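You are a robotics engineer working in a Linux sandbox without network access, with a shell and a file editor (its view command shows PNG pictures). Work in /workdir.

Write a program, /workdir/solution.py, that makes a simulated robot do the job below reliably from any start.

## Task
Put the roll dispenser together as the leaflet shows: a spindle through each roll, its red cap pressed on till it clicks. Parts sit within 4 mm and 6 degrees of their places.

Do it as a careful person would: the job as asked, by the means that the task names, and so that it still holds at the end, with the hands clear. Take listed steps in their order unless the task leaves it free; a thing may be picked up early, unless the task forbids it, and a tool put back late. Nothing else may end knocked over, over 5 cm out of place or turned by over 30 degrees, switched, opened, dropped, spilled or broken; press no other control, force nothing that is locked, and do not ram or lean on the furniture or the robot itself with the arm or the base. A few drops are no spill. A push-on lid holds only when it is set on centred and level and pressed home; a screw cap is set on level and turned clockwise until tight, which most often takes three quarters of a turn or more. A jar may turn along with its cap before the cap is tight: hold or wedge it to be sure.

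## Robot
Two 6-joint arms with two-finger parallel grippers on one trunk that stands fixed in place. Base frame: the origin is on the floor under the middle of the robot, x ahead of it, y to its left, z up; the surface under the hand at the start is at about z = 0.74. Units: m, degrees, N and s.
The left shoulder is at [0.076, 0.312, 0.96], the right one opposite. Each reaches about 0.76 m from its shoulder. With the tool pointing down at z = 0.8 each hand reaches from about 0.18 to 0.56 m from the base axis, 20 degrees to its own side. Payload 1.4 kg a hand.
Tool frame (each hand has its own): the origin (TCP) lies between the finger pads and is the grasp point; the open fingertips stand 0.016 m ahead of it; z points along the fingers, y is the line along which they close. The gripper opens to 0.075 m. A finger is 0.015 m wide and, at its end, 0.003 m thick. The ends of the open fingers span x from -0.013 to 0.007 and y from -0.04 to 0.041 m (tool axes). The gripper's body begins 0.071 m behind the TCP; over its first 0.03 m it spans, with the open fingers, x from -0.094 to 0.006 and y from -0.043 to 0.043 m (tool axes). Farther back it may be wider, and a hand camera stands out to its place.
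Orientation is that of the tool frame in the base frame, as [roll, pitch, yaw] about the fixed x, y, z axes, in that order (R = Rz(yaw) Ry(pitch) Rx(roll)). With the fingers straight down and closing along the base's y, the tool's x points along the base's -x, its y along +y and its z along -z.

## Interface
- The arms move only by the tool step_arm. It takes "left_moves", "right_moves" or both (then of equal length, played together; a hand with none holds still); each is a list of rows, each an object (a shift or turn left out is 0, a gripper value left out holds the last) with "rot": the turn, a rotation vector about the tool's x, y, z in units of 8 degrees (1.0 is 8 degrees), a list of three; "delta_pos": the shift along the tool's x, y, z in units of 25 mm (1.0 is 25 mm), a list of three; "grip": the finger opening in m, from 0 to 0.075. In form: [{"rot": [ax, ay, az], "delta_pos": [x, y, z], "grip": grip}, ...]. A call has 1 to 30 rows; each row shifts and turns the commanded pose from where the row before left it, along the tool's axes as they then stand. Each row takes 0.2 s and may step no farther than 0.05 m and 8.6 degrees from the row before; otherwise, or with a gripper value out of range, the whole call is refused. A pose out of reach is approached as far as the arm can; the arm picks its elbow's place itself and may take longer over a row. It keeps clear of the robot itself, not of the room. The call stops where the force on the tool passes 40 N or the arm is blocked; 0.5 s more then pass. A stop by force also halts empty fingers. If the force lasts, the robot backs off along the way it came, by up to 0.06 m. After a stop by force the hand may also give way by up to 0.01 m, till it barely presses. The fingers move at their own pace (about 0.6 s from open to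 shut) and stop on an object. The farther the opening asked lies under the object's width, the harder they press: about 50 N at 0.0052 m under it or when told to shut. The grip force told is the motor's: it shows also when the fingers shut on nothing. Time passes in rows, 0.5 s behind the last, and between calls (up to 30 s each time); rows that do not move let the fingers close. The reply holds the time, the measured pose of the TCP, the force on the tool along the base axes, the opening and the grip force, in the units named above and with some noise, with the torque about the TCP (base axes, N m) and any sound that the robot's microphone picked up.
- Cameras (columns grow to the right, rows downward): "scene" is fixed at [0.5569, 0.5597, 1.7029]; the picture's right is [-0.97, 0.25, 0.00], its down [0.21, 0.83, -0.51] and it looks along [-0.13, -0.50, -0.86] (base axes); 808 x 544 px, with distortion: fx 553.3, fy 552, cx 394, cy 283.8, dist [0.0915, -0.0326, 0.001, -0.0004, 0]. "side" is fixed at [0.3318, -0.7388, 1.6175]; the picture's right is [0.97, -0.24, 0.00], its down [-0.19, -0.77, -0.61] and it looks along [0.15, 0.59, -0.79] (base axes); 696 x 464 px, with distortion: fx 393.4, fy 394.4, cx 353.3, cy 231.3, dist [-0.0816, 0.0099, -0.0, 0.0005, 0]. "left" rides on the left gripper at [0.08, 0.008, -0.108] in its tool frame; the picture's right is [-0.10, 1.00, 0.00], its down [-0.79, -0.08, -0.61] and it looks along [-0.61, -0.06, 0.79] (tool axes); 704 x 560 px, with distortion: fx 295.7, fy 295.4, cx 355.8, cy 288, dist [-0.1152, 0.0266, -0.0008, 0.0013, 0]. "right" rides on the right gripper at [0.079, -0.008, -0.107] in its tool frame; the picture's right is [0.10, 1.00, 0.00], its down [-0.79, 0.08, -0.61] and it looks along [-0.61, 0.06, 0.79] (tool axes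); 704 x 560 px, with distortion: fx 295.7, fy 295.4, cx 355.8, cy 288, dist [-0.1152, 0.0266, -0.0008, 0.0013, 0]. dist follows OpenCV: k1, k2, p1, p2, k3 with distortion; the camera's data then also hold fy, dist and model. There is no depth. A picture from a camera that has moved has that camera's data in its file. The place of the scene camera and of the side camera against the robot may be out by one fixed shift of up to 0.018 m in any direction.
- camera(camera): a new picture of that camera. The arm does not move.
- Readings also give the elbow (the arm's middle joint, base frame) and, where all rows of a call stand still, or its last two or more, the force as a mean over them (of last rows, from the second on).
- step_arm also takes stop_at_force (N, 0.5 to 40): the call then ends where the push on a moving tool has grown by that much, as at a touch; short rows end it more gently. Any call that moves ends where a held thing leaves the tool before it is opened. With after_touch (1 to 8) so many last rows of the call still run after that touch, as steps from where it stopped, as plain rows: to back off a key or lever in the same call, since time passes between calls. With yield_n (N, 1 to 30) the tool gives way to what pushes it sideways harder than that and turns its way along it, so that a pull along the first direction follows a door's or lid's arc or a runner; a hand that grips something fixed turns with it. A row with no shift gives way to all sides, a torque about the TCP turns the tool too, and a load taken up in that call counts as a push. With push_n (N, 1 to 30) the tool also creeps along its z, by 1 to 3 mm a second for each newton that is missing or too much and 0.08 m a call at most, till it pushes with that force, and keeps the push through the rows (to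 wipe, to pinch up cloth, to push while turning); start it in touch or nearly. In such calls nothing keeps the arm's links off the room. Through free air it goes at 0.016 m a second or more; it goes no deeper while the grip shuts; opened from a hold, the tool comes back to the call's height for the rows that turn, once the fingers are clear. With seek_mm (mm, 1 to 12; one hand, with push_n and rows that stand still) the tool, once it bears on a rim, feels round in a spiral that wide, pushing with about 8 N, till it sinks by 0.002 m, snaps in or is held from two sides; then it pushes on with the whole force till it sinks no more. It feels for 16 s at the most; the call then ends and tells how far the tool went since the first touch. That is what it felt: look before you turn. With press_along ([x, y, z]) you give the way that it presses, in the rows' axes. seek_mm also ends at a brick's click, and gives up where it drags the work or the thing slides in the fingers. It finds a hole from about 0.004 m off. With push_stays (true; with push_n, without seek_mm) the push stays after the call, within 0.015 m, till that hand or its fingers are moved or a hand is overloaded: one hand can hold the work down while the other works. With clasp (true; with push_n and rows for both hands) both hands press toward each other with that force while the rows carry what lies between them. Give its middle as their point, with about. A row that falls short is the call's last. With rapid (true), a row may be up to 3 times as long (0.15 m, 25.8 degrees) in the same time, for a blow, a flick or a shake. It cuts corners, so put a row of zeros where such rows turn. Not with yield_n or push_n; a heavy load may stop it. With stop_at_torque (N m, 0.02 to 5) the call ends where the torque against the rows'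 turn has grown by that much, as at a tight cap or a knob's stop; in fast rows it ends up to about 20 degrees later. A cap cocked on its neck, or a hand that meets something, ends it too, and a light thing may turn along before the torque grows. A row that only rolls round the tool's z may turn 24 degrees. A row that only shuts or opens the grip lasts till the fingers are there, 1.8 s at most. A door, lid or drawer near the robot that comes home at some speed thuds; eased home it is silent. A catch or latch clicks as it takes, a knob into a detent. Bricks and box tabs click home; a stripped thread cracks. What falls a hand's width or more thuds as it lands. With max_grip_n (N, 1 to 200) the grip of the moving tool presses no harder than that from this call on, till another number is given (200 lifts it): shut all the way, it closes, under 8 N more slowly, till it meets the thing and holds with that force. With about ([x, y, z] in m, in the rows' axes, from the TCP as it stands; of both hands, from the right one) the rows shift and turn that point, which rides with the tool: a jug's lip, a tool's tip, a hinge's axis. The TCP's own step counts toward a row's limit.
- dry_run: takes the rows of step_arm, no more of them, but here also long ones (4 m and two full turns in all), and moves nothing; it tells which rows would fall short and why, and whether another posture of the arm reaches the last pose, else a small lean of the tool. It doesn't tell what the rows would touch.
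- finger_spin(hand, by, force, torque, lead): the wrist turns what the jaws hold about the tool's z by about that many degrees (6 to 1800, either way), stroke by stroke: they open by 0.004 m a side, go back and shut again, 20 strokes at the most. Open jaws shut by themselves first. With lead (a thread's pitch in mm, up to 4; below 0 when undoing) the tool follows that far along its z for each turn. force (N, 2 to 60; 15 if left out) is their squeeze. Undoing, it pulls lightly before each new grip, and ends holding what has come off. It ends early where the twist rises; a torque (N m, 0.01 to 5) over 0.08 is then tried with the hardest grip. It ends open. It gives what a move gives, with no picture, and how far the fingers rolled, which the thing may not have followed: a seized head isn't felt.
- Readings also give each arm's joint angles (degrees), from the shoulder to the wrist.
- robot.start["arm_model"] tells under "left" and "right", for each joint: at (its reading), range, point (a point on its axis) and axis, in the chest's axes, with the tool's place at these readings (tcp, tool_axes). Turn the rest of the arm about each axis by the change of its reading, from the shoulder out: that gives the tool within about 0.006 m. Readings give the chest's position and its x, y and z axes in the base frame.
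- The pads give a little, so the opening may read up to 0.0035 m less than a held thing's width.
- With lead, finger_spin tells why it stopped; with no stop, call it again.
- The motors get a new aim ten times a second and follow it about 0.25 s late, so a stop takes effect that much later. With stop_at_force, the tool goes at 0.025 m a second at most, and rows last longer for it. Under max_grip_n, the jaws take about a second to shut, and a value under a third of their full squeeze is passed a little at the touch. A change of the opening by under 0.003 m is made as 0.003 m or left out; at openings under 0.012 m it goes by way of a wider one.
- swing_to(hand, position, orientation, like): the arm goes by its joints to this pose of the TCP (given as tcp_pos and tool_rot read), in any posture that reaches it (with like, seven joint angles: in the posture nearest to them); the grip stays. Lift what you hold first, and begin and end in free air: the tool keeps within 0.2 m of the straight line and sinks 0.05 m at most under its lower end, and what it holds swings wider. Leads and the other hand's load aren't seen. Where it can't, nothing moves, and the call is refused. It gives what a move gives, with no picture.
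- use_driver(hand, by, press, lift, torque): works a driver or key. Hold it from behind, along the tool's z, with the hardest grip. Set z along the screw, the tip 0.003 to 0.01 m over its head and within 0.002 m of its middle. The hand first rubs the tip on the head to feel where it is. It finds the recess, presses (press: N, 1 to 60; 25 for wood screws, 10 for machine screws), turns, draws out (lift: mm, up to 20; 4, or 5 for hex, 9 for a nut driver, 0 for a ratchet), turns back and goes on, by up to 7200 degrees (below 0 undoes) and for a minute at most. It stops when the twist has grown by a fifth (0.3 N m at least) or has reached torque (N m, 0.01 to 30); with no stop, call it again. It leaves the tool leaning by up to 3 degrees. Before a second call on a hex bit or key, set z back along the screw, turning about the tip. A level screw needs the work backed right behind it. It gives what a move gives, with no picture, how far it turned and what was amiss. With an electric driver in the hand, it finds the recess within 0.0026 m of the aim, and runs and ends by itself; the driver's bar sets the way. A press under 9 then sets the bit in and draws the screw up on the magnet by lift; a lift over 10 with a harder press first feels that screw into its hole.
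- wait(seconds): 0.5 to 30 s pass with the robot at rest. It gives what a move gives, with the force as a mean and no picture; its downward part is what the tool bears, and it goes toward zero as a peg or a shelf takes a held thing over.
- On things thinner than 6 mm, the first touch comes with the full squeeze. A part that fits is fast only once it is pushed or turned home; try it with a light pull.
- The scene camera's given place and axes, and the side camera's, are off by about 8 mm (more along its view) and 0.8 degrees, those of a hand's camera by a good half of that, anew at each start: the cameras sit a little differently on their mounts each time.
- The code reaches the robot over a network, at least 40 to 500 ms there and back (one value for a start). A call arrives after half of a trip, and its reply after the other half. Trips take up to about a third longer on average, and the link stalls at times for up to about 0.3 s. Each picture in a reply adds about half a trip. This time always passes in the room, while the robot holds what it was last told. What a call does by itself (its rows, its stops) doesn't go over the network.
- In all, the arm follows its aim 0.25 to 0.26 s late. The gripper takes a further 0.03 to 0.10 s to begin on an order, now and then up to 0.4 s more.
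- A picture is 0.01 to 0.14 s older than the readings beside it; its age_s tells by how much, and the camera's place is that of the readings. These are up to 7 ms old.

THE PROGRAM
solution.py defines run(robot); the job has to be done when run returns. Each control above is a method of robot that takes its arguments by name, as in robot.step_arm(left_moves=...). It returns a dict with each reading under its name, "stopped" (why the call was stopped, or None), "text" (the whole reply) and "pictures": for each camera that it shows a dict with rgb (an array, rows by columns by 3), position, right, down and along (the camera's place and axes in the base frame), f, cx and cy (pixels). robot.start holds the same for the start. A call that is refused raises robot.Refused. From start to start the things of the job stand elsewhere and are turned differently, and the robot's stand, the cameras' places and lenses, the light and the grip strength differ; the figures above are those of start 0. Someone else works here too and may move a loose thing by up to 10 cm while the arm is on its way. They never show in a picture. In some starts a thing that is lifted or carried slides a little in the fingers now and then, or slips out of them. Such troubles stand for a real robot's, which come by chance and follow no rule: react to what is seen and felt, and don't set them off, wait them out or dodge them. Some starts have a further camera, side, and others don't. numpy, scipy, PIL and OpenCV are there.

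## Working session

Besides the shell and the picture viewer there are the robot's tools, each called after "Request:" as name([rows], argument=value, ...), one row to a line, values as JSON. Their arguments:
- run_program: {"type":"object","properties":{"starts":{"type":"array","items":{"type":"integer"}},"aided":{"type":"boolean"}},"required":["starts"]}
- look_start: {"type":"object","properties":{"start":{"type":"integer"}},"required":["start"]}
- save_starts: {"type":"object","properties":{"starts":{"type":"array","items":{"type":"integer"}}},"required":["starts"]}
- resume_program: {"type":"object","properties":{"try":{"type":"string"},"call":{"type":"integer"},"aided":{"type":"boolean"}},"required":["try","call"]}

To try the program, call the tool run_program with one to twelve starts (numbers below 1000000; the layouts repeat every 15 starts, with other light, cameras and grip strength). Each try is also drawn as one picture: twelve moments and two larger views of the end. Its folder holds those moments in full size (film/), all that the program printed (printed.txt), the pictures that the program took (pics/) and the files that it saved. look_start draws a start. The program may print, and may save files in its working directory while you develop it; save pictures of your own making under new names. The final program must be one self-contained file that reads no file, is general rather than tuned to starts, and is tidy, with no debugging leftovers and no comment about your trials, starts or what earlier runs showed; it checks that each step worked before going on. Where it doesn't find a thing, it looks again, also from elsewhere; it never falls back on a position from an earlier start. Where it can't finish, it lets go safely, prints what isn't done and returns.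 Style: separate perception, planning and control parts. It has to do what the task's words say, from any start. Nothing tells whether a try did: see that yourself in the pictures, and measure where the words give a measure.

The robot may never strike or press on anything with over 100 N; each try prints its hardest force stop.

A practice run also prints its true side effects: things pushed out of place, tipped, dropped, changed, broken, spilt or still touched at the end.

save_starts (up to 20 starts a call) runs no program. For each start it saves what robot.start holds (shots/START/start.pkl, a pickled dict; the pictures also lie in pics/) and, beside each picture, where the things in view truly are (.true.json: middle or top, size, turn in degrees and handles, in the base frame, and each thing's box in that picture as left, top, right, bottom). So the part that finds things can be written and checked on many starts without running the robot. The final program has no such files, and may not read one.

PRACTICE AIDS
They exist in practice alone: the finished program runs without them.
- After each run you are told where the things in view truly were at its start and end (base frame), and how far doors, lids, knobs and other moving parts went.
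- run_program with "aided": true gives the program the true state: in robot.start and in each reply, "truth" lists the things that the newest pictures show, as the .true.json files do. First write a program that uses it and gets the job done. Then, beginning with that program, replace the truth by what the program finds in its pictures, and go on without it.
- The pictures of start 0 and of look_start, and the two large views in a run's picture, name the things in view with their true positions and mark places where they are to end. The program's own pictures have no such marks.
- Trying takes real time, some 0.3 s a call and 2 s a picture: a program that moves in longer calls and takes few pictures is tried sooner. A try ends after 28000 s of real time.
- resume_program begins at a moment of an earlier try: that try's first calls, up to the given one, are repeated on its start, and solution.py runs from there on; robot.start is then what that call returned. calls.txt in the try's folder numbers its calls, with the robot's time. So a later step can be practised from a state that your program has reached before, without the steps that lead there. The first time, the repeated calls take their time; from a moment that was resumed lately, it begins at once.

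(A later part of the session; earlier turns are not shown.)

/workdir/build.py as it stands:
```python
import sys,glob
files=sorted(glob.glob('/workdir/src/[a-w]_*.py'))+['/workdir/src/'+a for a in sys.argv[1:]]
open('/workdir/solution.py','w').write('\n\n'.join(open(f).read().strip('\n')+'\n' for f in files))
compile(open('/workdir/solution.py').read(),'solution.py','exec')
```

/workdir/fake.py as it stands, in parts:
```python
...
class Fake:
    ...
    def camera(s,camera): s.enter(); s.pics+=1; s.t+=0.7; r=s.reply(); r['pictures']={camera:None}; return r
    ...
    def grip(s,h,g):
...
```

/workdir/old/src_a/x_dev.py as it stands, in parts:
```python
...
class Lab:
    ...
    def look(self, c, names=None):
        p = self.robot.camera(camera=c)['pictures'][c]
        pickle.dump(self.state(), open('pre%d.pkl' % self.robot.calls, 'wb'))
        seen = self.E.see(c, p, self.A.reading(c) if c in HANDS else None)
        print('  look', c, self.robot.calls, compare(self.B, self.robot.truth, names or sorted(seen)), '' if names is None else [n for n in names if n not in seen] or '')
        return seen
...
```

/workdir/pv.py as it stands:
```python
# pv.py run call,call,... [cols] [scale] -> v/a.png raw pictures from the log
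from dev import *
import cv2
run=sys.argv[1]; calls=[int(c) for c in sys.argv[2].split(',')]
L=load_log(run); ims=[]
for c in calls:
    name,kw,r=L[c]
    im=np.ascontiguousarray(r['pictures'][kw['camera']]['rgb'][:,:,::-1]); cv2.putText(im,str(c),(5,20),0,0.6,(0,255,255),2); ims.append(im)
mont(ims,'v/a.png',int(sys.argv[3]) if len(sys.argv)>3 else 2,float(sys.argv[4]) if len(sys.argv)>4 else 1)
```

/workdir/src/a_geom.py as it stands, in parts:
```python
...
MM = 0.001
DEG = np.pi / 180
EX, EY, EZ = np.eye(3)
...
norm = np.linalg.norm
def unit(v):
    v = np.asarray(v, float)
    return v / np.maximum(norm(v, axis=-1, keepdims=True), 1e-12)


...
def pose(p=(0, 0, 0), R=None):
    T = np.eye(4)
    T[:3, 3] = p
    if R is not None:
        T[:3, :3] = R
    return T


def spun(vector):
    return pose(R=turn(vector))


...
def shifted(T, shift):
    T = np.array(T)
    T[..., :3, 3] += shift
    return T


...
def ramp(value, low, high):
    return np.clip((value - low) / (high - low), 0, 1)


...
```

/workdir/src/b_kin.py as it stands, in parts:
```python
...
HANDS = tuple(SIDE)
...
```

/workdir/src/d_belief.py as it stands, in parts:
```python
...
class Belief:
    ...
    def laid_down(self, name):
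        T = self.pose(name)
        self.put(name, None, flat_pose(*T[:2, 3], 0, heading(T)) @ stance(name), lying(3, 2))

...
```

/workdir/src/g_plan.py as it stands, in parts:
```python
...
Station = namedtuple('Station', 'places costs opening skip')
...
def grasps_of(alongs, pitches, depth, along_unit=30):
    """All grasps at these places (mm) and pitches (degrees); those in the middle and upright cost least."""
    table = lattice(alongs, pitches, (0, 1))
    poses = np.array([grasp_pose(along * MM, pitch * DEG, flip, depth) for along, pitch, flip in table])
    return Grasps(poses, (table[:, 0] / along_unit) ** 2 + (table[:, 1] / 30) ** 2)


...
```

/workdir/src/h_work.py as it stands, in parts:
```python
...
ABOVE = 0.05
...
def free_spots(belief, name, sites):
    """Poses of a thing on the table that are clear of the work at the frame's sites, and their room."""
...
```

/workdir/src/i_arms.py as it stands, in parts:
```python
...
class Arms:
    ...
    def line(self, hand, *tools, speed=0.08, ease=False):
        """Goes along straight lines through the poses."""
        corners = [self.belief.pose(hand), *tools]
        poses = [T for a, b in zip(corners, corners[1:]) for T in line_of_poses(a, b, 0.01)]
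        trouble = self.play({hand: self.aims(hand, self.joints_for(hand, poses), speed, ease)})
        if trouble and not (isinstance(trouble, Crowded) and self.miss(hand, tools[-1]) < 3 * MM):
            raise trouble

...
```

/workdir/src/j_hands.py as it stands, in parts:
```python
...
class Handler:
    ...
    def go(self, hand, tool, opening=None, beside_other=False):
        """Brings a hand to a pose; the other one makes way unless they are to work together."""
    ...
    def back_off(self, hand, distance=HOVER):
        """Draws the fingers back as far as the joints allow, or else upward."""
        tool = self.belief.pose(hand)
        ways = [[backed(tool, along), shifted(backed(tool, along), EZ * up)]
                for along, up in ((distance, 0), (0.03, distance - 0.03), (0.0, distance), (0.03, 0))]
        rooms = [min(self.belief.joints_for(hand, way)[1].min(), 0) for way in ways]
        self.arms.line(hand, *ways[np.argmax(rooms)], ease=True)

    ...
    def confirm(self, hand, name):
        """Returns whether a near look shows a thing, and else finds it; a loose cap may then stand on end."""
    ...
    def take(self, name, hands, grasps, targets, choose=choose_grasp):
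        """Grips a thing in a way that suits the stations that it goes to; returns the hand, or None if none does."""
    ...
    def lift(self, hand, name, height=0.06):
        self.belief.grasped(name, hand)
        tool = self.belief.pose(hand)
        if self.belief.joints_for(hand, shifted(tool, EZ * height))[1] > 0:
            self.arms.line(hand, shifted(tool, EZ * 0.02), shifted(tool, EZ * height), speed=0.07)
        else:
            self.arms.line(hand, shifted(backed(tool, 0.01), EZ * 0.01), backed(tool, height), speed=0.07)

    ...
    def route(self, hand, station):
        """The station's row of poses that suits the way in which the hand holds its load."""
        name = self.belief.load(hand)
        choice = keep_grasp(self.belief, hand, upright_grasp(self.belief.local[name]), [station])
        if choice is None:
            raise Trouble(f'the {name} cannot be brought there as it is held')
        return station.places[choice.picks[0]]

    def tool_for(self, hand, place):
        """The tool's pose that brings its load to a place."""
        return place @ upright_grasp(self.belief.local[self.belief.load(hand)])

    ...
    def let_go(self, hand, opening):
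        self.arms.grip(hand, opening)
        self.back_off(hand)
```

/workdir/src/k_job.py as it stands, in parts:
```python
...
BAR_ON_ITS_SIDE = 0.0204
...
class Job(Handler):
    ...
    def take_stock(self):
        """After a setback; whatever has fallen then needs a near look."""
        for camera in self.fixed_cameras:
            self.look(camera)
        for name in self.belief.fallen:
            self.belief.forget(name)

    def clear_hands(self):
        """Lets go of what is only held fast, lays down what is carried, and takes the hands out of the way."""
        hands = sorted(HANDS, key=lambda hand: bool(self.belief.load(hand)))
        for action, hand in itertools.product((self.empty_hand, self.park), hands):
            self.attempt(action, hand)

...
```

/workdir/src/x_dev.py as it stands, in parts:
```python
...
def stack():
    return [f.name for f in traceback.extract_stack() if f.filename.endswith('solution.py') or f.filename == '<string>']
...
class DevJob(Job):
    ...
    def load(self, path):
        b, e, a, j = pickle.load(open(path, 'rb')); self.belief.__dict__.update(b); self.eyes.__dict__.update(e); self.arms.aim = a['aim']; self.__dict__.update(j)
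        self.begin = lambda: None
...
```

```bash
cd /workdir && cat src/g_plan.py src/d_belief.py
```

```text
# ======================================================================================
# Planning: clearance and ways through the air
# ======================================================================================
FAR = 0.03
HAND_BALLS = ((-0.044, 0, -0.08), (0.06, 0, -0.11))


@functools.lru_cache(maxsize=None)
def hand_skin():
    """Points on the shut hand, the way that each goes as it opens, and the margin that each keeps."""
    shape = gripper_shape(20)
    fine, coarse = shape.skin(5 * MM), shape.skin(16 * MM)
    points = np.vstack([fine[fine[:, 2] > -0.025], coarse[coarse[:, 2] <= -0.025]])
    points = np.vstack([points[shape.distance(points) > -1 * MM], WRIST_IN_TOOL])
    way = np.outer(np.sign(points[:, 1]) * (points[:, 2] > -0.06), EY / 2)
    return points - 0.02 * way, way, np.r_[0.007 * ramp(-points[:-1, 2], 0.0, 0.07), 0.055]


@functools.lru_cache(maxsize=None)
def thing_skin(shape):
    return shape.skin(0.016 if min(shape.high - shape.low) > 0.05 else 0.01)


class Space:
    """The table, the known things and the other arm at each of the given postures, as obstacles for one hand."""

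    def __init__(self, belief, hand, skip=(), postures=()):
        self.belief, self.hand, other = belief, hand, OTHER[hand]
        solids = [(belief.shapes[name], belief.pose(name), 0.015 if name == 'leaflet' else 0.0)
                  for name in belief.known() if name not in skip and belief.parent[name] != hand]
        solids.append((mount_shape(), np.eye(4), 0.0))
        solids += [(belief.gripper(other), belief.tool_at(other, q), 0.008) for q in postures]
        self.arm = np.reshape([belief.balls(other, q) for q in postures], (-1, 3))
        self.hands = np.reshape([apply(belief.tool_at(other, q), HAND_BALLS) for q in postures], (-1, 3))
        self.solids = [(shape, inverse(T), margin) for shape, T, margin in solids]
        boxes = np.array([apply(T, lattice(*zip(s.low - margin, s.high + margin))) for s, T, margin in solids])
        self.lows, self.highs = boxes.min(1), boxes.max(1)

    def gaps(self, poses, points, margins=0.0, table=1.0, far=FAR):
        """For each pose, how far its points stay from everything (far at most); table scales the height."""
        poses = np.reshape(poses, (-1, 4, 4))
        world = poses[:, :3, :3] @ points.T + poses[:, :3, 3:]
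        margins = np.broadcast_to(margins, len(points))
        gaps = np.minimum((world[:, 2] - TABLE - margins).min(1) * table, far)
        low, high = world - margins - far, world + margins + far
        overlap = (low.min((0, 2)) < self.highs) & (high.max((0, 2)) > self.lows)
        for k in np.flatnonzero(overlap.all(1)):
            shape, back, margin = self.solids[k]
            near = ((low < self.highs[k, :, None]) & (high > self.lows[k, :, None])).all(1) & (gaps[:, None] > 0)
            which, point = np.nonzero(near)
            if len(which):
                distances = shape.distance(apply(back, world[which, :, point]))
                np.minimum.at(gaps, which, distances - margins[point] - margin)
        for centre in self.arm:
            if norm(np.clip(centre, low.min((0, 2)), high.max((0, 2))) - centre) < ARM_RADIUS:
                gaps = np.minimum(gaps, (norm(world - centre[:, None], axis=1) - margins).min(1) - ARM_RADIUS - 0.01)
        return gaps

    def hand_gaps(self, tools, opening, table=1.0, far=FAR):
        points, way, margins = hand_skin()
        return self.gaps(tools, points + opening * way, margins, table, far)

    def moving_gaps(self, joints, opening):
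        """The same at these joint angles, for the hand, what it holds, and its arm against the other one."""
        belief, load = self.belief, self.belief.load(self.hand)
        tools = np.array([belief.tool_at(self.hand, q) for q in joints])
        gaps = self.hand_gaps(tools, opening)
        if load:
            gaps = np.minimum(gaps, self.gaps(tools @ belief.local[load], thing_skin(belief.shapes[load])))
        arms = np.array([belief.balls(self.hand, q) for q in joints])
        apart = norm(arms[:, :, None] - np.vstack([self.arm, self.hands]), axis=3).min((1, 2), initial=1.0)
        return np.minimum(gaps, apart - 2 * ARM_RADIUS - 0.01)


def joint_line(a, b, step=4 * DEG):
    return np.linspace(a, b, int(np.abs((b - a) * (1.3, 1.3, 1, 1, 1, 0.7)).max() / step) + 2)[1:]


def plan_way(belief, hand, goal, opening):
    """Joint angles to go through toward the goal, over the things; None if there is no clear way."""
    space, start = Space(belief, hand, postures=[belief.joints(OTHER[hand])]), belief.joints(hand)

    def raised(q, angle):
        q = q + np.array([0, -1.2, 0.2, 1, 0, 0]) * angle * DEG
        q[3] = min(q[3], JOINT_HIGH[3] - 3 * DEG + belief.local[f'joints {hand}'][3])
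        return q
    ends, best = space.moving_gaps([start, goal], opening), (-np.inf, None)
    if ends[1] < min(ends[0], 0):
        return None
    for up, down in sorted(itertools.product((0, 3, 6, 10, 16, 26), repeat=2), key=sum):
        corners = [start] + [raised(q, angle) for q, angle in ((start, up), (goal, down)) if angle] + [goal]
        way = np.vstack([joint_line(a, b) for a, b in zip(corners, corners[1:])])
        steps = np.arange(len(way))
        needed = np.minimum(np.minimum(ends[0] + 2 * MM * steps, ends[1] + 2 * MM * steps[::-1]) - 3 * MM, 0.025)
        found = space.moving_gaps(way, opening)
        if (found >= needed).all():
            return corners[1:]
        if (found >= np.minimum(needed, 0.008)).all() and (found - needed).min() > best[0]:
            best = (found - needed).min(), corners[1:]
    return best[1]


def plan_view(belief, hands, targets, rays, distances, postures=()):
    """A hand and a pose of its tool from which its camera sees the targets, the first along one of the rays."""
    rolls = np.array([turn(EZ * roll * DEG) for roll in range(0, 360, 20)])
    aims = np.array([facing(unit((u, v, 1))).T for u, v in ((0, -0.5), (0, -0.25), (0.5, -0.45), (-0.5, -0.45))])
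    turns = np.array([facing(ray) for ray in rays])[:, None, None] @ rolls[:, None] @ aims
    turns = turns.reshape(len(rays), -1, 3, 3)
    cameras = np.tile(np.eye(4), (len(distances), *turns.shape[:2], 1, 1))
    cameras[..., :3, :3] = turns
    cameras[..., :3, 3] = targets[0] - np.multiply.outer(distances, rays)[:, :, None]
    cameras = cameras.reshape(-1, 4, 4)
    points = (targets - cameras[:, None, :3, 3]) @ cameras[:, :3, :3]
    u, v = np.abs(points[..., 0] / points[..., 2]), points[..., 1] / points[..., 2]
    hidden = (points[..., 2] < 0.05) | (u > 1.05) | (v < -0.9) | (v > np.maximum(u - 0.5, -0.2))
    entries = []
    for hand in hands:
        tools = cameras @ inverse(belief.local[f'camera {hand}'])
        q, room = belief.joints_for(hand, tools)
        costs = 6 * hidden.mean(1) + 2 * ramp(room, 12 * DEG, 2 * DEG) + 0.5 * norm(q - belief.joints(hand), axis=1)
        space = Space(belief, hand, postures=postures)
        for k in [k for k in np.argsort(costs) if room[k] > 2 * DEG][:150]:
            if space.moving_gaps([q[k]], OPEN)[0] > 0.025:
                entries.append((costs[k], hand, tools[k]))
                break
    return min(entries, key=lambda entry: entry[0])[1:] if entries else None


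def facing(ray):
    """A rotation that turns z into the ray."""
    side = unit(np.cross(ray, EX if abs(ray[0]) < 0.8 else EY))
    return np.c_[side, np.cross(ray, side), ray]


def downward(azimuths, tilts):
    """Rays that slant down by these tilts from the vertical, toward these azimuths."""
    return np.array([turn(EZ * azimuth) @ turn(EY * -tilt * DEG) @ -EZ for azimuth in azimuths for tilt in tilts])


# ======================================================================================
# Planning: grasps
# ======================================================================================
def grasp_pose(along, pitch, flip, depth):
    """The tool in the frame of a long thing that it takes from above; the pitch leans it toward +x."""
    R = turn(EY * pitch) @ turn(EZ * np.pi * flip) @ TOOL_DOWN
    return pose(EX * along - R[:, 2] * depth, R)


def backed(tool, distance):
    """The tool drawn back along its fingers."""
    return tool @ pose(EZ * -distance)


HOVER = 0.065
# One end of a transfer: its choices, each a row of poses of the thing (the first is where the fingers
# close or open), what each choice costs, the fingers' opening, and what may be touched.
Station = namedtuple('Station', 'places costs opening skip')
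Grasps = namedtuple('Grasps', 'poses costs')
Choice = namedtuple('Choice', 'cost hand grasp picks')


def tools_at(station, grasps):
    """Tool poses by grasp, choice and step; the last two steps lead away along the fingers."""
    tools = station.places @ np.reshape(grasps, (-1, 1, 1, 4, 4))
    return np.concatenate([tools, backed(tools[:, :, :1], 0.03), backed(tools[:, :, :1], HOVER)], 2)


def reach_costs(belief, hand, tools, leeway):
    """What speaks against each row of poses: joints near their limits, and above all a stretched arm."""
    q, room = belief.joints_for(hand, tools)
    room, bend = room.min(-1) + leeway * 2.5 * DEG, q[..., 2].min(-1) - ELBOW_KINK
    costs = 2 * ramp(room, 10 * DEG, 2 * DEG) ** 2 + 3 * ramp(bend, 38 * DEG, 14 * DEG) ** 2
    return np.where(room > 2 * DEG, costs, np.inf)


def cheapest(space, station, tools, costs, limit, leeway):
    """The cost and number of the station's best choice, with its clearance counted in."""
    best, order = (np.inf, None), np.argsort(costs)
    for batch in np.split(order, range(6, len(order), 6)):
        batch = batch[costs[batch] < min(limit, best[0] - 0.5)]
        if not len(batch):
            break
        gaps = space.hand_gaps(tools[batch, 0], station.opening, 2.5, 0.008) + leeway * 2 * MM
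        for k, gap in sorted(zip(batch, gaps), key=lambda entry: costs[entry[0]] + narrowness(entry[1])):
            if costs[k] + narrowness(gap) < min(limit, best[0]):
                gap = min(gap, space.hand_gaps(tools[k, 1:], station.opening, 2.5, 0.008).min() + leeway * 2 * MM)
                best = min(best, (costs[k] + narrowness(gap), k), key=lambda entry: entry[0])
    return best


def narrowness(gap):
    return 3 * ramp(gap, 6.5 * MM, 1.5 * MM) ** 2 if gap > 1.5 * MM else np.inf


def choose_grasp(belief, hands, grasps, stations, leeway=False, enough=8):
    """The hand, the grasp and the choice at each station that cost the least together, or None.

    With leeway, the margins that a first plan keeps may be used up.
    """
    entries, best = [], Choice(np.inf, None, None, None)
    tools = [tools_at(station, grasps.poses) for station in stations]
    for hand in hands:
        costs = [station.costs + reach_costs(belief, hand, T, leeway) for station, T in zip(stations, tools)]
        spaces = [Space(belief, hand, station.skip) for station in stations]
        bounds = grasps.costs + sum(c.min(1) for c in costs)
        entries += [(bounds[g], g, hand, costs, spaces) for g in np.flatnonzero(np.isfinite(bounds))]
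    for total, g, hand, costs, spaces in sorted(entries, key=lambda entry: entry[0])[:80]:
        enough -= best.hand is not None
        if total >= best.cost - 0.1 or enough < 0:
            break
        picks = []
        for station, T, c, space in zip(stations, tools, costs, spaces):
            if total < best.cost:
                total -= c[g].min()
                cost, k = cheapest(space, station, T[g], c[g], best.cost - total, leeway)
                total, picks = total + cost, picks + [k]
        if total < best.cost:
            best = Choice(total, hand, grasps.poses[g], picks)
    return best if best.hand else None


def any_grasp(belief, hands, grasps, stations):
    """The same, with leeway where there is no grasp without it."""
    return choose_grasp(belief, hands, grasps, stations) or choose_grasp(belief, hands, grasps, stations, leeway=True)


def one_grasp(grasp):
    return Grasps(grasp[None], np.zeros(1))


def keep_grasp(belief, hand, grasp, stations):
    return choose_grasp(belief, [hand], one_grasp(grasp), stations, leeway=True)


def grasps_of(alongs, pitches, depth, along_unit=30):
    """All grasps at these places (mm) and pitches (degrees); those in the middle and upright cost least."""
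    table = lattice(alongs, pitches, (0, 1))
    poses = np.array([grasp_pose(along * MM, pitch * DEG, flip, depth) for along, pitch, flip in table])
    return Grasps(poses, (table[:, 0] / along_unit) ** 2 + (table[:, 1] / 30) ** 2)


def usual_grasps(grasps):
    """The cheapest grasp of each orientation."""
    poses = grasps.poses[np.argsort(grasps.costs)]
    return poses[np.sort(np.unique(poses[:, :3, :3].round(3) + 0.0, axis=0, return_index=True)[1])]


def round_station(rows, costs, opening, skip, most_lean, lifts=(0,)):
    """Any of these rows of poses, with the hand leaning sideways by up to so many degrees, if need be a little high."""
    table = lattice(range(len(rows)), np.linspace(-1, 1, 2 * (most_lean // 6) + 1) * most_lean, lifts)
    places = [shifted(np.array(rows[int(k)]) @ spun(EX * lean * DEG), EZ * lift * MM) for k, lean, lift in table]
    extra = 2 * (table[:, 1] / max(most_lean, 1)) ** 2 + (table[:, 2] / 4) ** 2
    return Station(np.array(places), np.array(costs)[table[:, 0].astype(int)] + extra, opening, skip)


def upright_grasp(local):
    """The tool as seen from the round thing in it, rolled about the thing's axis till it stands above."""
    grasp = inverse(local)
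    return spun(EX * -np.arctan2(grasp[1, 2], -grasp[2, 2])) @ grasp
# ======================================================================================
# Perception: the estimate of where everything is
# ======================================================================================
ROLLS = ('green roll', 'white roll', 'brown roll')
SPINDLES = ('spindle 1', 'spindle 2', 'spindle 3')
CAPS = ('cap 1', 'cap 2', 'cap 3')
PARTS = (*ROLLS, 'bar', *SPINDLES, *CAPS)
THINGS = ('leaflet', 'frame', 'rest', *PARTS)
FIXED_CAMERAS = ('scene', 'side')
ARM_SLACK = spread(0.9, 0.13)


def make_shapes():
    return {'frame': frame_shape(), 'rest': rest_shape(), 'bar': bar_shape(), 'leaflet': leaflet_shape(),
            **dict(zip(ROLLS, map(roll_shape, (GREEN, PALE, BROWN)))),
            **dict.fromkeys(SPINDLES, spindle_shape()), **dict.fromkeys(CAPS, cap_shape())}


def stance(name):
    """How a thing lies on the table, as its pose over the origin."""
    if name in SPINDLES:
        return pose((0, 0, TABLE + 0.010), turn(EY * -1.8 * DEG))
    return pose((0, 0, TABLE + (0.022 if name in ROLLS else 0.0137 if name in CAPS else 0.011 if name == 'bar' else 0)))


def lying(shift, yaw):
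    """Covariance of a thing on the table whose place (mm) and turn (degrees) are uncertain."""
    return spread((shift, shift, 0.4), (0.15, 0.15, yaw))


def tumbled(T):
    """Covariance of a long thing that may lie aslant on other things."""
    axes = np.kron(np.diag((1, 0)), np.eye(3)) + np.kron(np.diag((0, 1)), levelled(T)[:3, :3])
    return axes @ spread((12, 12, 14), (20, 10, 6)) @ axes.T


def grip_play(local, shift, angle):
    """Covariance of a held thing that may have slid and turned about the grasp point."""
    carry = twist_carry(local[:3, 3])
    return carry @ spread(shift, angle) @ carry.T


class Belief:
    """A tree of uncertain poses with one joint covariance (an iterated Kalman filter).

    Each arm has a shoulder, offsets of its joints' readings, some slack at the tool, which is
    forgotten as the arm moves, and a camera. A thing hangs on the table, a hand or another thing.
    """

    def __init__(self):
        names = [f'{part} {hand}' for hand in HANDS for part in ('shoulder', 'joints', 'camera')]
        names += [*HANDS, *THINGS, *(f'camera {name}' for name in FIXED_CAMERAS)]
        self.slot = {name: slice(6 * k, 6 * k + 6) for k, name in enumerate(names)}
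        self.cov = np.zeros((6 * len(names),) * 2)
        self.parent, self.local, self.read_joints, self.lost_at = {}, {}, {}, {}
        self.table_top, self.mouth_votes, self.fallen = None, dict.fromkeys(CAPS, 0.0), {}
        self.opening = dict.fromkeys(HANDS, OPEN)
        self.shapes = make_shapes()
        for hand in HANDS:
            self.put(f'shoulder {hand}', None, pose(shoulder(hand)), spread(3, 0.4))
            self.put(f'joints {hand}', f'shoulder {hand}', np.zeros(6), np.eye(6) * (2.2 * DEG) ** 2)
            self.put(hand, f'joints {hand}', np.eye(4), ARM_SLACK)

    def put(self, name, parent, local, cov):
        """Sets a pose anew, with its covariance in the parent's axes."""
        slot = self.slot[name]
        self.parent[name], self.local[name] = parent, local
        self.cov[slot], self.cov[:, slot] = 0, 0
        self.cov[slot, slot] = cov

    def snapshot(self):
        return dict(self.parent), dict(self.local), self.cov.copy()

    def restore(self, snapshot):
        self.parent, self.local, self.cov = (part.copy() for part in snapshot)

    def loosen(self, name, cov):
        self.cov[self.slot[name], self.slot[name]] += cov

    def forget(self, name):
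        """What hangs on a forgotten thing is known again once that is found."""
        if self.knows(name):
            self.lost_at[name] = self.pose(name)[:3, 3]
        self.parent.pop(name, None)
        self.mouth_votes[name] = 0.0

    def forget_doubles(self):
        """Two caps that seem to lie at one place are one and the same."""
        places = {name: self.local[name][:3, 3] for name in CAPS if name in self.children(None)}
        for first, second in itertools.combinations(places, 2):
            if norm(places[first] - places[second]) < 0.012:
                self.forget(second)

    def let_fall(self, name):
        """Notes where a part fell; till it is grasped again, it may lie anyhow."""
        self.forget(name)
        if name in PARTS and name in self.lost_at:
            self.fallen[name] = self.lost_at[name]

    def play(self, name, wide):
        """How far a thing may have crept since it was last seen or, if wide, have been nudged."""
        if self.parent[name] is None:
            return lying(12 if name == 'frame' else 8, 5) if wide else spread((0.2, 0.2, 0.05), (0.02, 0.02, 0.08))
        if self.parent[name] in HANDS:
            shift, angle = ((7, 0.5, 5), (1.5, 7, 1)) if wide else ((0.4, 0.1, 0.4), (0.1, 0.4, 0.1))
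            return grip_play(self.local[name], shift, angle)
        if wide:
            return spread((5, 0.5, 0.5), 0.3) if name in (*ROLLS, 'bar') else spread((10, 2, 2), 1.0)
        return spread((0.5, 0.1, 0.1), 0.05)

    def grasped(self, name, hand):
        """The closing jaws centre a thing between them and square it to their faces."""
        T = self.relative(name, hand)[0]
        self.fallen.pop(name, None)
        if name != 'frame':
            along, across = unit(T[:3, 0] * (1, 0, 1)), EY if T[1, 1] > 0 else -EY
            T = pose(T[:3, 3] * (1, 0, 1), np.c_[along, across, np.cross(along, across)])
        self.put(name, hand, T, grip_play(T, (1.5, 0.5, 1.5), (0.7, 1.0, 0.5)))

    def laid_down(self, name):
        T = self.pose(name)
        self.put(name, None, flat_pose(*T[:2, 3], 0, heading(T)) @ stance(name), lying(3, 2))

    def seated(self, names, cradle):
        """The one of these things that sits on a cradle's axis, or None."""
        for name in names:
            if self.parent.get(name) == 'frame':
                off_axis = norm(self.local[name][1:3, 3] - (CRADLES[cradle], AXIS_HEIGHT))
                if off_axis < (0.006 if name in ROLLS else 0.025):
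                    return name
        return None

    def is_in_a_wall(self, name):
        """A roll has little play along its cradle: where it seems to have gone farther, the frame has moved."""
        return name in ROLLS and self.parent[name] == 'frame' and abs(self.local[name][0, 3]) > 6.5 * MM

    def load(self, hand):
        """The thing that the hand carries, or None."""
        return next(iter(self.children(hand)), None)

    def knows(self, name):
        return name is None or name in self.parent and self.knows(self.parent[name])

    def known(self):
        return [name for name in THINGS if self.knows(name)]

    def children(self, name):
        return [child for child in self.known() if self.parent[child] == name]

    def set_reading(self, hand, tool):
        """Takes the tool's pose as the motors tell it."""
        q = solve_joints(shifted(tool, -shoulder(hand)))
        way = norm((q - self.read_joints.get(hand, q)) * (1, 1, 1, 0.5, 0.5, 0.2))
        self.read_joints[hand] = q
        if way > 0.1 * DEG:
            kept, slot = 0.9 * np.exp(-way / 0.25), self.slot[hand]
            self.local[hand] = nudged(np.eye(4), kept * twist_between(np.eye(4), self.local[hand]))
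            self.cov[slot] *= kept
            self.cov[:, slot] *= kept
            self.loosen(hand, (1 - kept ** 2) * ARM_SLACK)
            self.loosen(f'joints {hand}', np.eye(6) * min(way, 0.5) * (0.04 * DEG) ** 2)

    def joints(self, hand):
        return self.read_joints[hand] + self.local[f'joints {hand}']

    def step(self, name):
        """A pose in its parent's frame, and the twist of it that each of its six states gives."""
        if not name.startswith('joints'):
            return self.local[name], np.eye(6)
        T, points, axes = chain(self.joints(name.split()[1]))
        return T, np.vstack([np.cross(axes, T[:3, 3] - points).T, axes.T])

    def pose(self, name):
        return np.eye(4) if name is None else self.pose(self.parent[name]) @ self.step(name)[0]

    def locate(self, name):
        """A pose in the base frame, and its twist as a linear function of the state."""
        if name is None:
            return np.eye(4), np.zeros((6, len(self.cov)))
        outer, J = self.locate(self.parent[name])
        local, own = self.step(name)
        T = outer @ local
        J = twist_carry(T[:3, 3] - outer[:3, 3]) @ J
        J[:, self.slot[name]] += twist_turn(outer[:3, :3]) @ own
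        return T, J

    def relative(self, name, base):
        """The same, seen from another pose of the tree."""
        (T, J), (B, K) = self.locate(name), self.locate(base)
        return inverse(B) @ T, twist_turn(B[:3, :3].T) @ (J - twist_carry(T[:3, 3] - B[:3, 3]) @ K)

    def expected(self, name, base):
        T, H = self.relative(name, base)
        return T, H @ self.cov @ H.T

    def surprise(self, name, camera, sighting):
        """Squared Mahalanobis distance of a sighting from what is expected."""
        T, cov = self.expected(name, camera)
        miss = sighting.weights @ twist_between(T, sighting.pose) + sighting.rest
        return miss @ np.linalg.solve(sighting.weights @ cov @ sighting.weights.T + np.eye(6), miss)

    def learn(self, name, camera, sighting):
        before, change = dict(self.local), np.zeros(len(self.cov))
        for _ in range(3):
            T, H = self.relative(name, camera)
            H = sighting.weights @ H
            miss = sighting.weights @ twist_between(T, sighting.pose) + sighting.rest
            gain = np.linalg.solve(H @ self.cov @ H.T + np.eye(6), H @ self.cov).T
            change = gain @ (miss + H @ change)
            for key, value in before.items():
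                step = change[self.slot[key]]
                self.local[key] = value + step if value.ndim == 1 else nudged(value, step)
        self.cov -= gain @ H @ self.cov
        self.cov = (self.cov + self.cov.T) / 2

    # ---- the arms as they truly stand ----
    def joints_for(self, hand, tools):
        """True joint angles that bring the tool to these poses, and the room that they leave."""
        tools = np.asarray(tools)
        q = solve_joints(inverse(self.pose(f'shoulder {hand}')) @ tools @ inverse(self.local[hand]))
        room = np.minimum(joint_room(q - self.local[f'joints {hand}']), (q[..., 2] - ELBOW_KINK - 10 * DEG) / 2)
        return q, np.minimum(room, (mount_gap(tools) - 5 * MM) * 0.4 * DEG / MM)

    def tool_at(self, hand, q):
        return self.pose(f'shoulder {hand}') @ chain(q)[0] @ self.local[hand]

    def balls(self, hand, q):
        return apply(self.pose(f'shoulder {hand}'), arm_balls(chain(q)[1]))

    def gripper(self, hand):
        return gripper_shape(round(self.opening[hand] / MM))
```

```bash
cd /workdir && cat > src/z_exp155.py <<'E'
def run(robot):
    job = DevJob(robot); job.load('/workdir/runs/036_start155/step396.pkl')
    belief, arms = job.belief, job.arms
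    def station(tilt, opening, lift):
        spots, gaps = free_spots(belief, 'bar', [belief.pose('frame')])
        costs = 2 * ramp(gaps, 0.07, 0.024) ** 2 + 3 * norm(spots[:, :2, 3] - belief.pose('bar')[:2, 3], axis=1)
        places = np.concatenate([shifted(spots, EZ * lift) @ spun(way * EX * tilt * DEG) for way in (1, -1)])
        return Station(np.stack([places, shifted(places, EZ * ABOVE)], 1), np.tile(costs, 2), opening, ('bar',))
    variants = [(0.012, 55, 1, 0.027), (0.018, 60, 0, 0.027), (0.018, 60, 1, 0.027), (0.018, 65, 1, 0.027), (0.012, 62, 1, 0.025), (0.018, 55, 1, 0.025), (0.018, 55, 0, 0.027)] * 2
    k, on_side = 0, True
    for _ in range(34):
        if k >= len(variants): break
        depth, tilt, level, opening = variants[k] if on_side else (0.018, 58, 1, 0.025)
        try:
            hand = job.take('bar', HANDS, grasps_of((-25, 0, 25), range(-27, 28, 9), depth), lambda: [])
            w = belief.opening[hand]
            print('width %.1f' % (w / MM), 'SIDE' if w > BAR_ON_ITS_SIDE else 'UP', 'expected', on_side, 'call', job.robot.calls)
            if (w > BAR_ON_ITS_SIDE) != on_side:
                on_side = not on_side
                job.let_go(hand, 0.036); continue
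            job.lift(hand, 'bar')
            spots = station(tilt, opening, 0.006)
            spot, above = job.route(hand, spots)
            job.go(hand, job.tool_for(hand, above)); job.look(hand)
            arms.line(hand, job.tool_for(hand, shifted(spot, EZ * 0.012)))
            arms.line(hand, job.tool_for(hand, shifted(spot, EZ * -0.002)), speed=0.04)
            before = belief.pose(hand)
            job.robot.camera(camera=hand)
            belief.laid_down('bar')
            arms.grip(hand, opening)
            tool = belief.pose(hand)
            job.robot.camera(camera=hand)
            print('variant', (depth, tilt, level, opening), 'from side' if on_side else 'from up', 'z %.1f rose %.1f' % (before[2, 3] / MM, (tool - before)[2, 3] / MM), 'call', job.robot.calls)
            if level:
                arms.line(hand, shifted(tool, unit(tool[:3, 2] * (1, 1, 0)) * -0.025), speed=0.03)
            job.back_off(hand)
            job.confirm(hand, 'bar')
            k += on_side; on_side = not on_side
        except Trouble as t:
            print('trouble', t); job.clear_hands(); job.take_stock()
E
python3 build.py x_dev.py z_exp155.py && grep -n "" runs/036_start155/calls.txt | sed -n '394,398p'
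```

```text
394:394 631.1 s camera
395:395 635.7 s step_arm
396:396 636.0 s camera
397:397 643.0 s step_arm
398:398 643.2 s camera
```

Request:
resume_program(try="036_start155", call=396, aided=true)

```text
start 155: the program crashed; ended at 941 s after 176 calls; force stops 0; side effects: none; picture: runs/037_start155/film.png
truly, at the start (base frame, m): dispenser frame middle [0.359, -0.227, 0.769], turned 93.0 degrees; baking paper refill middle [0.553, -0.114, 0.762], turned -92.0 degrees; cling film refill middle [0.62, -0.061, 0.762], turned -91.0 degrees; food bag refill middle [0.466, 0.202, 0.762], turned -178.0 degrees; spindle middle [0.351, -0.517, 0.761], turned -24.0 degrees; spindle middle [0.406, -0.541, 0.761], turned -24.0 degrees; spindle middle [0.461, -0.566, 0.761], turned -24.0 degrees; guide bar middle [0.542, -0.806, 0.751], turned 177.0 degrees; end cap middle [0.345, 0.057, 0.754], turned -23.0 degrees; end cap middle [0.445, 0.137, 0.754], turned 17.0 degrees; end cap middle [0.571, 0.088, 0.754], turned -6.0 degrees; red label screen middle [0.457, 0.475, 0.746], turned -85.0 degrees; spindle rest middle [0.41, -0.531, 0.752], turned -114.0 degrees; yellow label screen middle [0.542, 0.497, 0.746], turned -93.0 degrees
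truly, at the end (base frame, m): dispenser frame middle [0.343, -0.179, 0.769], turned -77.0 degrees; baking paper refill middle [0.3, -0.19, 0.776], turned 103.0 degrees; cling film refill middle [0.359, -0.175, 0.776], turned 103.0 degrees; food bag refill middle [0.418, -0.161, 0.776], turned 103.0 degrees; spindle middle [0.302, -0.193, 0.776], turned -167.0 degrees; spindle middle [0.36, -0.179, 0.776], turned 13.0 degrees; spindle middle [0.418, -0.166, 0.776], turned -167.0 degrees; guide bar middle [0.563, 0.072, 0.75], turned 54.0 degrees; end cap middle [0.389, -0.038, 0.776], turned 13.0 degrees; end cap middle [0.272, -0.065, 0.776], turned 13.0 degrees; end cap middle [0.33, -0.052, 0.776], turned 13.0 degrees; spindle rest middle [0.411, -0.531, 0.752], turned -114.0 degrees; red label screen middle [0.457, 0.475, 0.746], turned -85.0 degrees
truly, parts that move: sample box inner wall turns from 90 (shut) to 0 (open) degrees: -0 at the start, -0 to -0 on the way, -0 at the end
width 21.1 SIDE expected True call 5
variant (0.012, 55, 1, 0.027) from side z 761.0 rose 3.8 call 14
width 21.5 SIDE expected False call 26
width 21.5 SIDE expected True call 34
variant (0.018, 60, 0, 0.027) from side z 765.1 rose 0.4 call 42
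width 19.5 UP expected False call 52
variant (0.018, 58, 1, 0.025) from up z 764.6 rose 1.1 call 60
width 21.5 SIDE expected True call 73
variant (0.018, 60, 1, 0.027) from side z 765.2 rose 1.6 call 81
width 21.8 SIDE expected False call 94
width 21.8 SIDE expected True call 107
variant (0.018, 65, 1, 0.027) from side z 764.3 rose 1.1 call 116
width 19.1 UP expected False call 125
variant (0.018, 58, 1, 0.025) from up z 763.8 rose 1.6 call 133
width 22.2 SIDE expected True call 164
trouble the bar is no longer in the left hand
Traceback (most recent call last):
  File "solution.py", line 3200, in run
    w = belief.opening[hand]
        ~~~~~~~~~~~~~~^^^^^^
KeyError: None
```

```bash
cd /workdir && grep -n "LOOK\|TROUBLE" runs/037_start155/trace.txt | cut -c1-150 | head -60; python3 pv.py 037_start155 12,14,40,42,79,81,114,116 4 0.68
```

```text
2:2 LOOK right by confirm 0.9s frame:5,-2,1/0 green:5,-3,0/0 white:5,-2,0/0 brown:5,-1,0/-1 bar:5,-4,0/-1 s2:6,-2,1/-1 s3:6,-2,2/179
8:9 LOOK right by run 0.3s bar:4,-2,2/0
14:17 LOOK right by confirm 0.7s frame:3,-2,1/0 green:3,-3,0/-1 bar:3,-5,1/0 s3:3,-3,2/179
17:21 LOOK right by confirm 1.9s frame:3,-2,1/0 green:3,-3,0/0 white:3,-2,0/0 brown:3,-2,0/-1 s1:1,-1,1/-180 s2:4,-1,1/-1 s3:3,-2,2/179 ['MISSED', 'ba
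18:22 LOOK scene by <genexpr> 0.6s frame:3,-2,1/0 rest:-2,-4,0/0 green:3,-3,0/0 white:3,-2,0/-1 brown:3,-2,0/-1 bar:3,-5,1/0 s1:1,-1,1/-180 s2:4,-2,1/
26:30 LOOK right by confirm 0.7s frame:3,-3,1/0 green:3,-3,1/-1 white:3,-2,0/-1 brown:3,-2,0/-1 bar:4,-5,0/0 s1:1,-1,1/-180 s2:4,-1,2/-1 s3:3,-2,2/179
33:37 LOOK right by run 0.2s bar:2,-3,3/0
38:44 LOOK right by confirm 0.7s frame:3,-2,1/0 green:2,-2,1/0 bar:5,-4,0/-1
40:46 LOOK right by confirm 0.6s frame:3,-2,1/0 green:3,-2,1/0 white:3,-2,0/0 bar:5,-4,0/-1 c1:3,-1,0/0 c2:3,-1,0/0 c3:3,-1,-1/-1
49:55 LOOK right by run 0.2s bar:8,-2,0/-1
55:63 LOOK right by confirm 0.8s frame:3,-1,1/0 green:3,-2,1/0 bar:7,-2,1/-1 c3:4,-2,0/-1
58:67 LOOK right by confirm 2.2s frame:3,-1,1/0 rest:(410,-534,740/-114) green:3,-2,0/0 ['MISSED', 'bar']
59:68 LOOK scene by <genexpr> 0.8s frame:3,-1,1/0 rest:(410,-534,740/-114) green:3,-2,0/0 white:3,-2,0/0 brown:3,-1,0/-1 bar:6,-3,1/-1 s1:2,0,1/-180 s
67:76 LOOK right by run 0.3s bar:7,-6,4/-1
73:84 LOOK right by confirm 0.7s frame:2,-2,1/0 bar:2,-7,1/1 c3:3,-2,0/-1
76:88 LOOK right by confirm 2.4s frame:2,-2,1/0 green:2,-3,0/0 c1:3,-1,0/0 c2:2,-1,0/0 c3:3,-2,0/-1 ['MISSED', 'bar']
77:89 LOOK scene by <genexpr> 0.6s frame:2,-2,1/0 rest:(409,-535,740/-114) green:2,-3,1/0 white:2,-3,1/0 brown:2,-2,1/-1 bar:3,-6,1/0 s1:0,-1,1/-180 s
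89:102 LOOK right by confirm 2.4s frame:2,-2,1/0 green:2,-3,1/0 c1:2,-1,0/0 c2:2,-1,0/0 c3:3,-2,0/-1 ['MISSED', 'bar']
90:103 LOOK scene by <genexpr> 0.9s frame:2,-2,1/0 rest:(409,-535,740/-114) green:2,-3,1/0 white:2,-3,1/0 brown:2,-2,1/-1 bar:2,-5,1/-1 s1:0,-1,1/-180
97:111 LOOK right by run 0.2s bar:5,-7,2/0
103:119 LOOK right by confirm 0.5s bar:4,-4,0/-1
106:122 LOOK left by confirm 0.9s frame:2,-3,1/0 rest:-3,-4,0/0 green:1,-3,1/0 bar:4,-3,0/0
112:128 LOOK left by run 0.8s frame:1,-3,1/0 green:1,-3,1/0 bar:6,-2,1/-1
119:138 LOOK left by confirm 2.4s frame:1,-3,1/0 green:1,-3,1/0 c3:2,-3,0/-1 ['MISSED', 'bar']
120:139 LOOK scene by <genexpr> 1.2s frame:1,-2,1/0 rest:-3,-4,0/0 green:1,-3,1/0 white:1,-3,1/0 brown:1,-2,1/-1 bar:4,-2,1/2 s1:0,-1,1/-180 s2:2,-2,1
123:143 LOOK left by confirm 1.9s  ['MISSED', 'bar']
124:144 LOOK scene by <genexpr> 1.5s frame:1,-2,1/0 rest:-3,-4,0/0 green:1,-3,1/0 white:1,-3,1/0 brown:1,-2,1/-1 s1:0,-1,1/-180 s2:2,-2,1/-1 s3:2,-2,2
125:145 LOOK side by <genexpr> 1.4s frame:1,-2,1/0 rest:-3,-4,0/0 white:1,-2,0/0 brown:1,-2,0/-1 c1:2,-1,0/0 c2:1,-1,0/0 c3:2,-2,0/-1 ['MISSED', 'bar'
128:149 LOOK left by look_at 1.8s frame:1,-2,1/0 green:1,-2,0/0 c3:2,-2,0/-1 ['MISSED', 'bar']
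130:151 LOOK scene by look_from_afar 1.2s frame:1,-2,1/0 rest:-3,-4,0/0 green:1,-3,0/0 white:1,-2,0/-1 brown:1,-2,0/-1 s1:0,-1,1/-180 s2:2,-2,1/-1 s3:
131:152 LOOK side by look_from_afar 1.0s frame:1,-2,1/0 rest:-3,-4,0/0 green:1,-2,0/0 white:1,-2,0/0 brown:1,-1,0/-1 c1:2,-1,0/0 c2:1,-1,0/0 c3:2,-2,0
133:154 LOOK right by survey 1.2s frame:1,-2,1/0 rest:-3,-4,0/0 green:1,-2,0/0 white:1,-2,0/0 brown:1,-1,0/-1 s1:0,0,0/-180 s2:2,-1,1/-1 s3:2,-2,2/179
135:156 LOOK right by survey 1.1s frame:1,-2,1/0 rest:(408,-535,740/-114) green:1,-3,0/0 white:1,-2,0/0 brown:1,-2,0/-1 bar:2,-4,1/0 s2:2,-2,1/-1 s3:1
139:161 LOOK left by approach 2.0s  ['MISSED', 'bar']
148:171 LOOK scene by take_stock 0.9s frame:1,-2,1/0 rest:-3,-4,0/0 green:1,-2,0/0 white:2,-2,0/0 brown:1,-2,0/-1 s1:0,-1,0/-180 s2:2,-2,1/-1 s3:1,-3,
149:172 LOOK side by take_stock 1.2s frame:1,-2,1/0 rest:-3,-4,0/0 green:1,-2,0/0 white:1,-2,0/0 brown:1,-1,0/-1 c1:2,-1,0/0 c2:1,-1,0/0 c3:2,-2,0/-1
151:173 LOOK scene by look_from_afar 1.3s frame:1,-2,1/0 rest:-3,-4,0/0 green:1,-2,0/0 white:1,-2,0/0 brown:1,-2,0/-1 s1:0,-1,0/-180 s2:2,-2,1/-1 s3:1
152:174 LOOK side by look_from_afar 1.2s frame:1,-2,1/0 rest:-3,-4,0/0 green:1,-2,0/0 white:1,-2,0/0 brown:1,-1,0/-1 c1:2,-1,0/0 c2:1,-1,0/0 c3:2,-2,0
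154:176 LOOK left by look_at 9.8s frame:1,-2,1/0 bar:6,-9,-10/-1 c3:2,-2,0/-1
```

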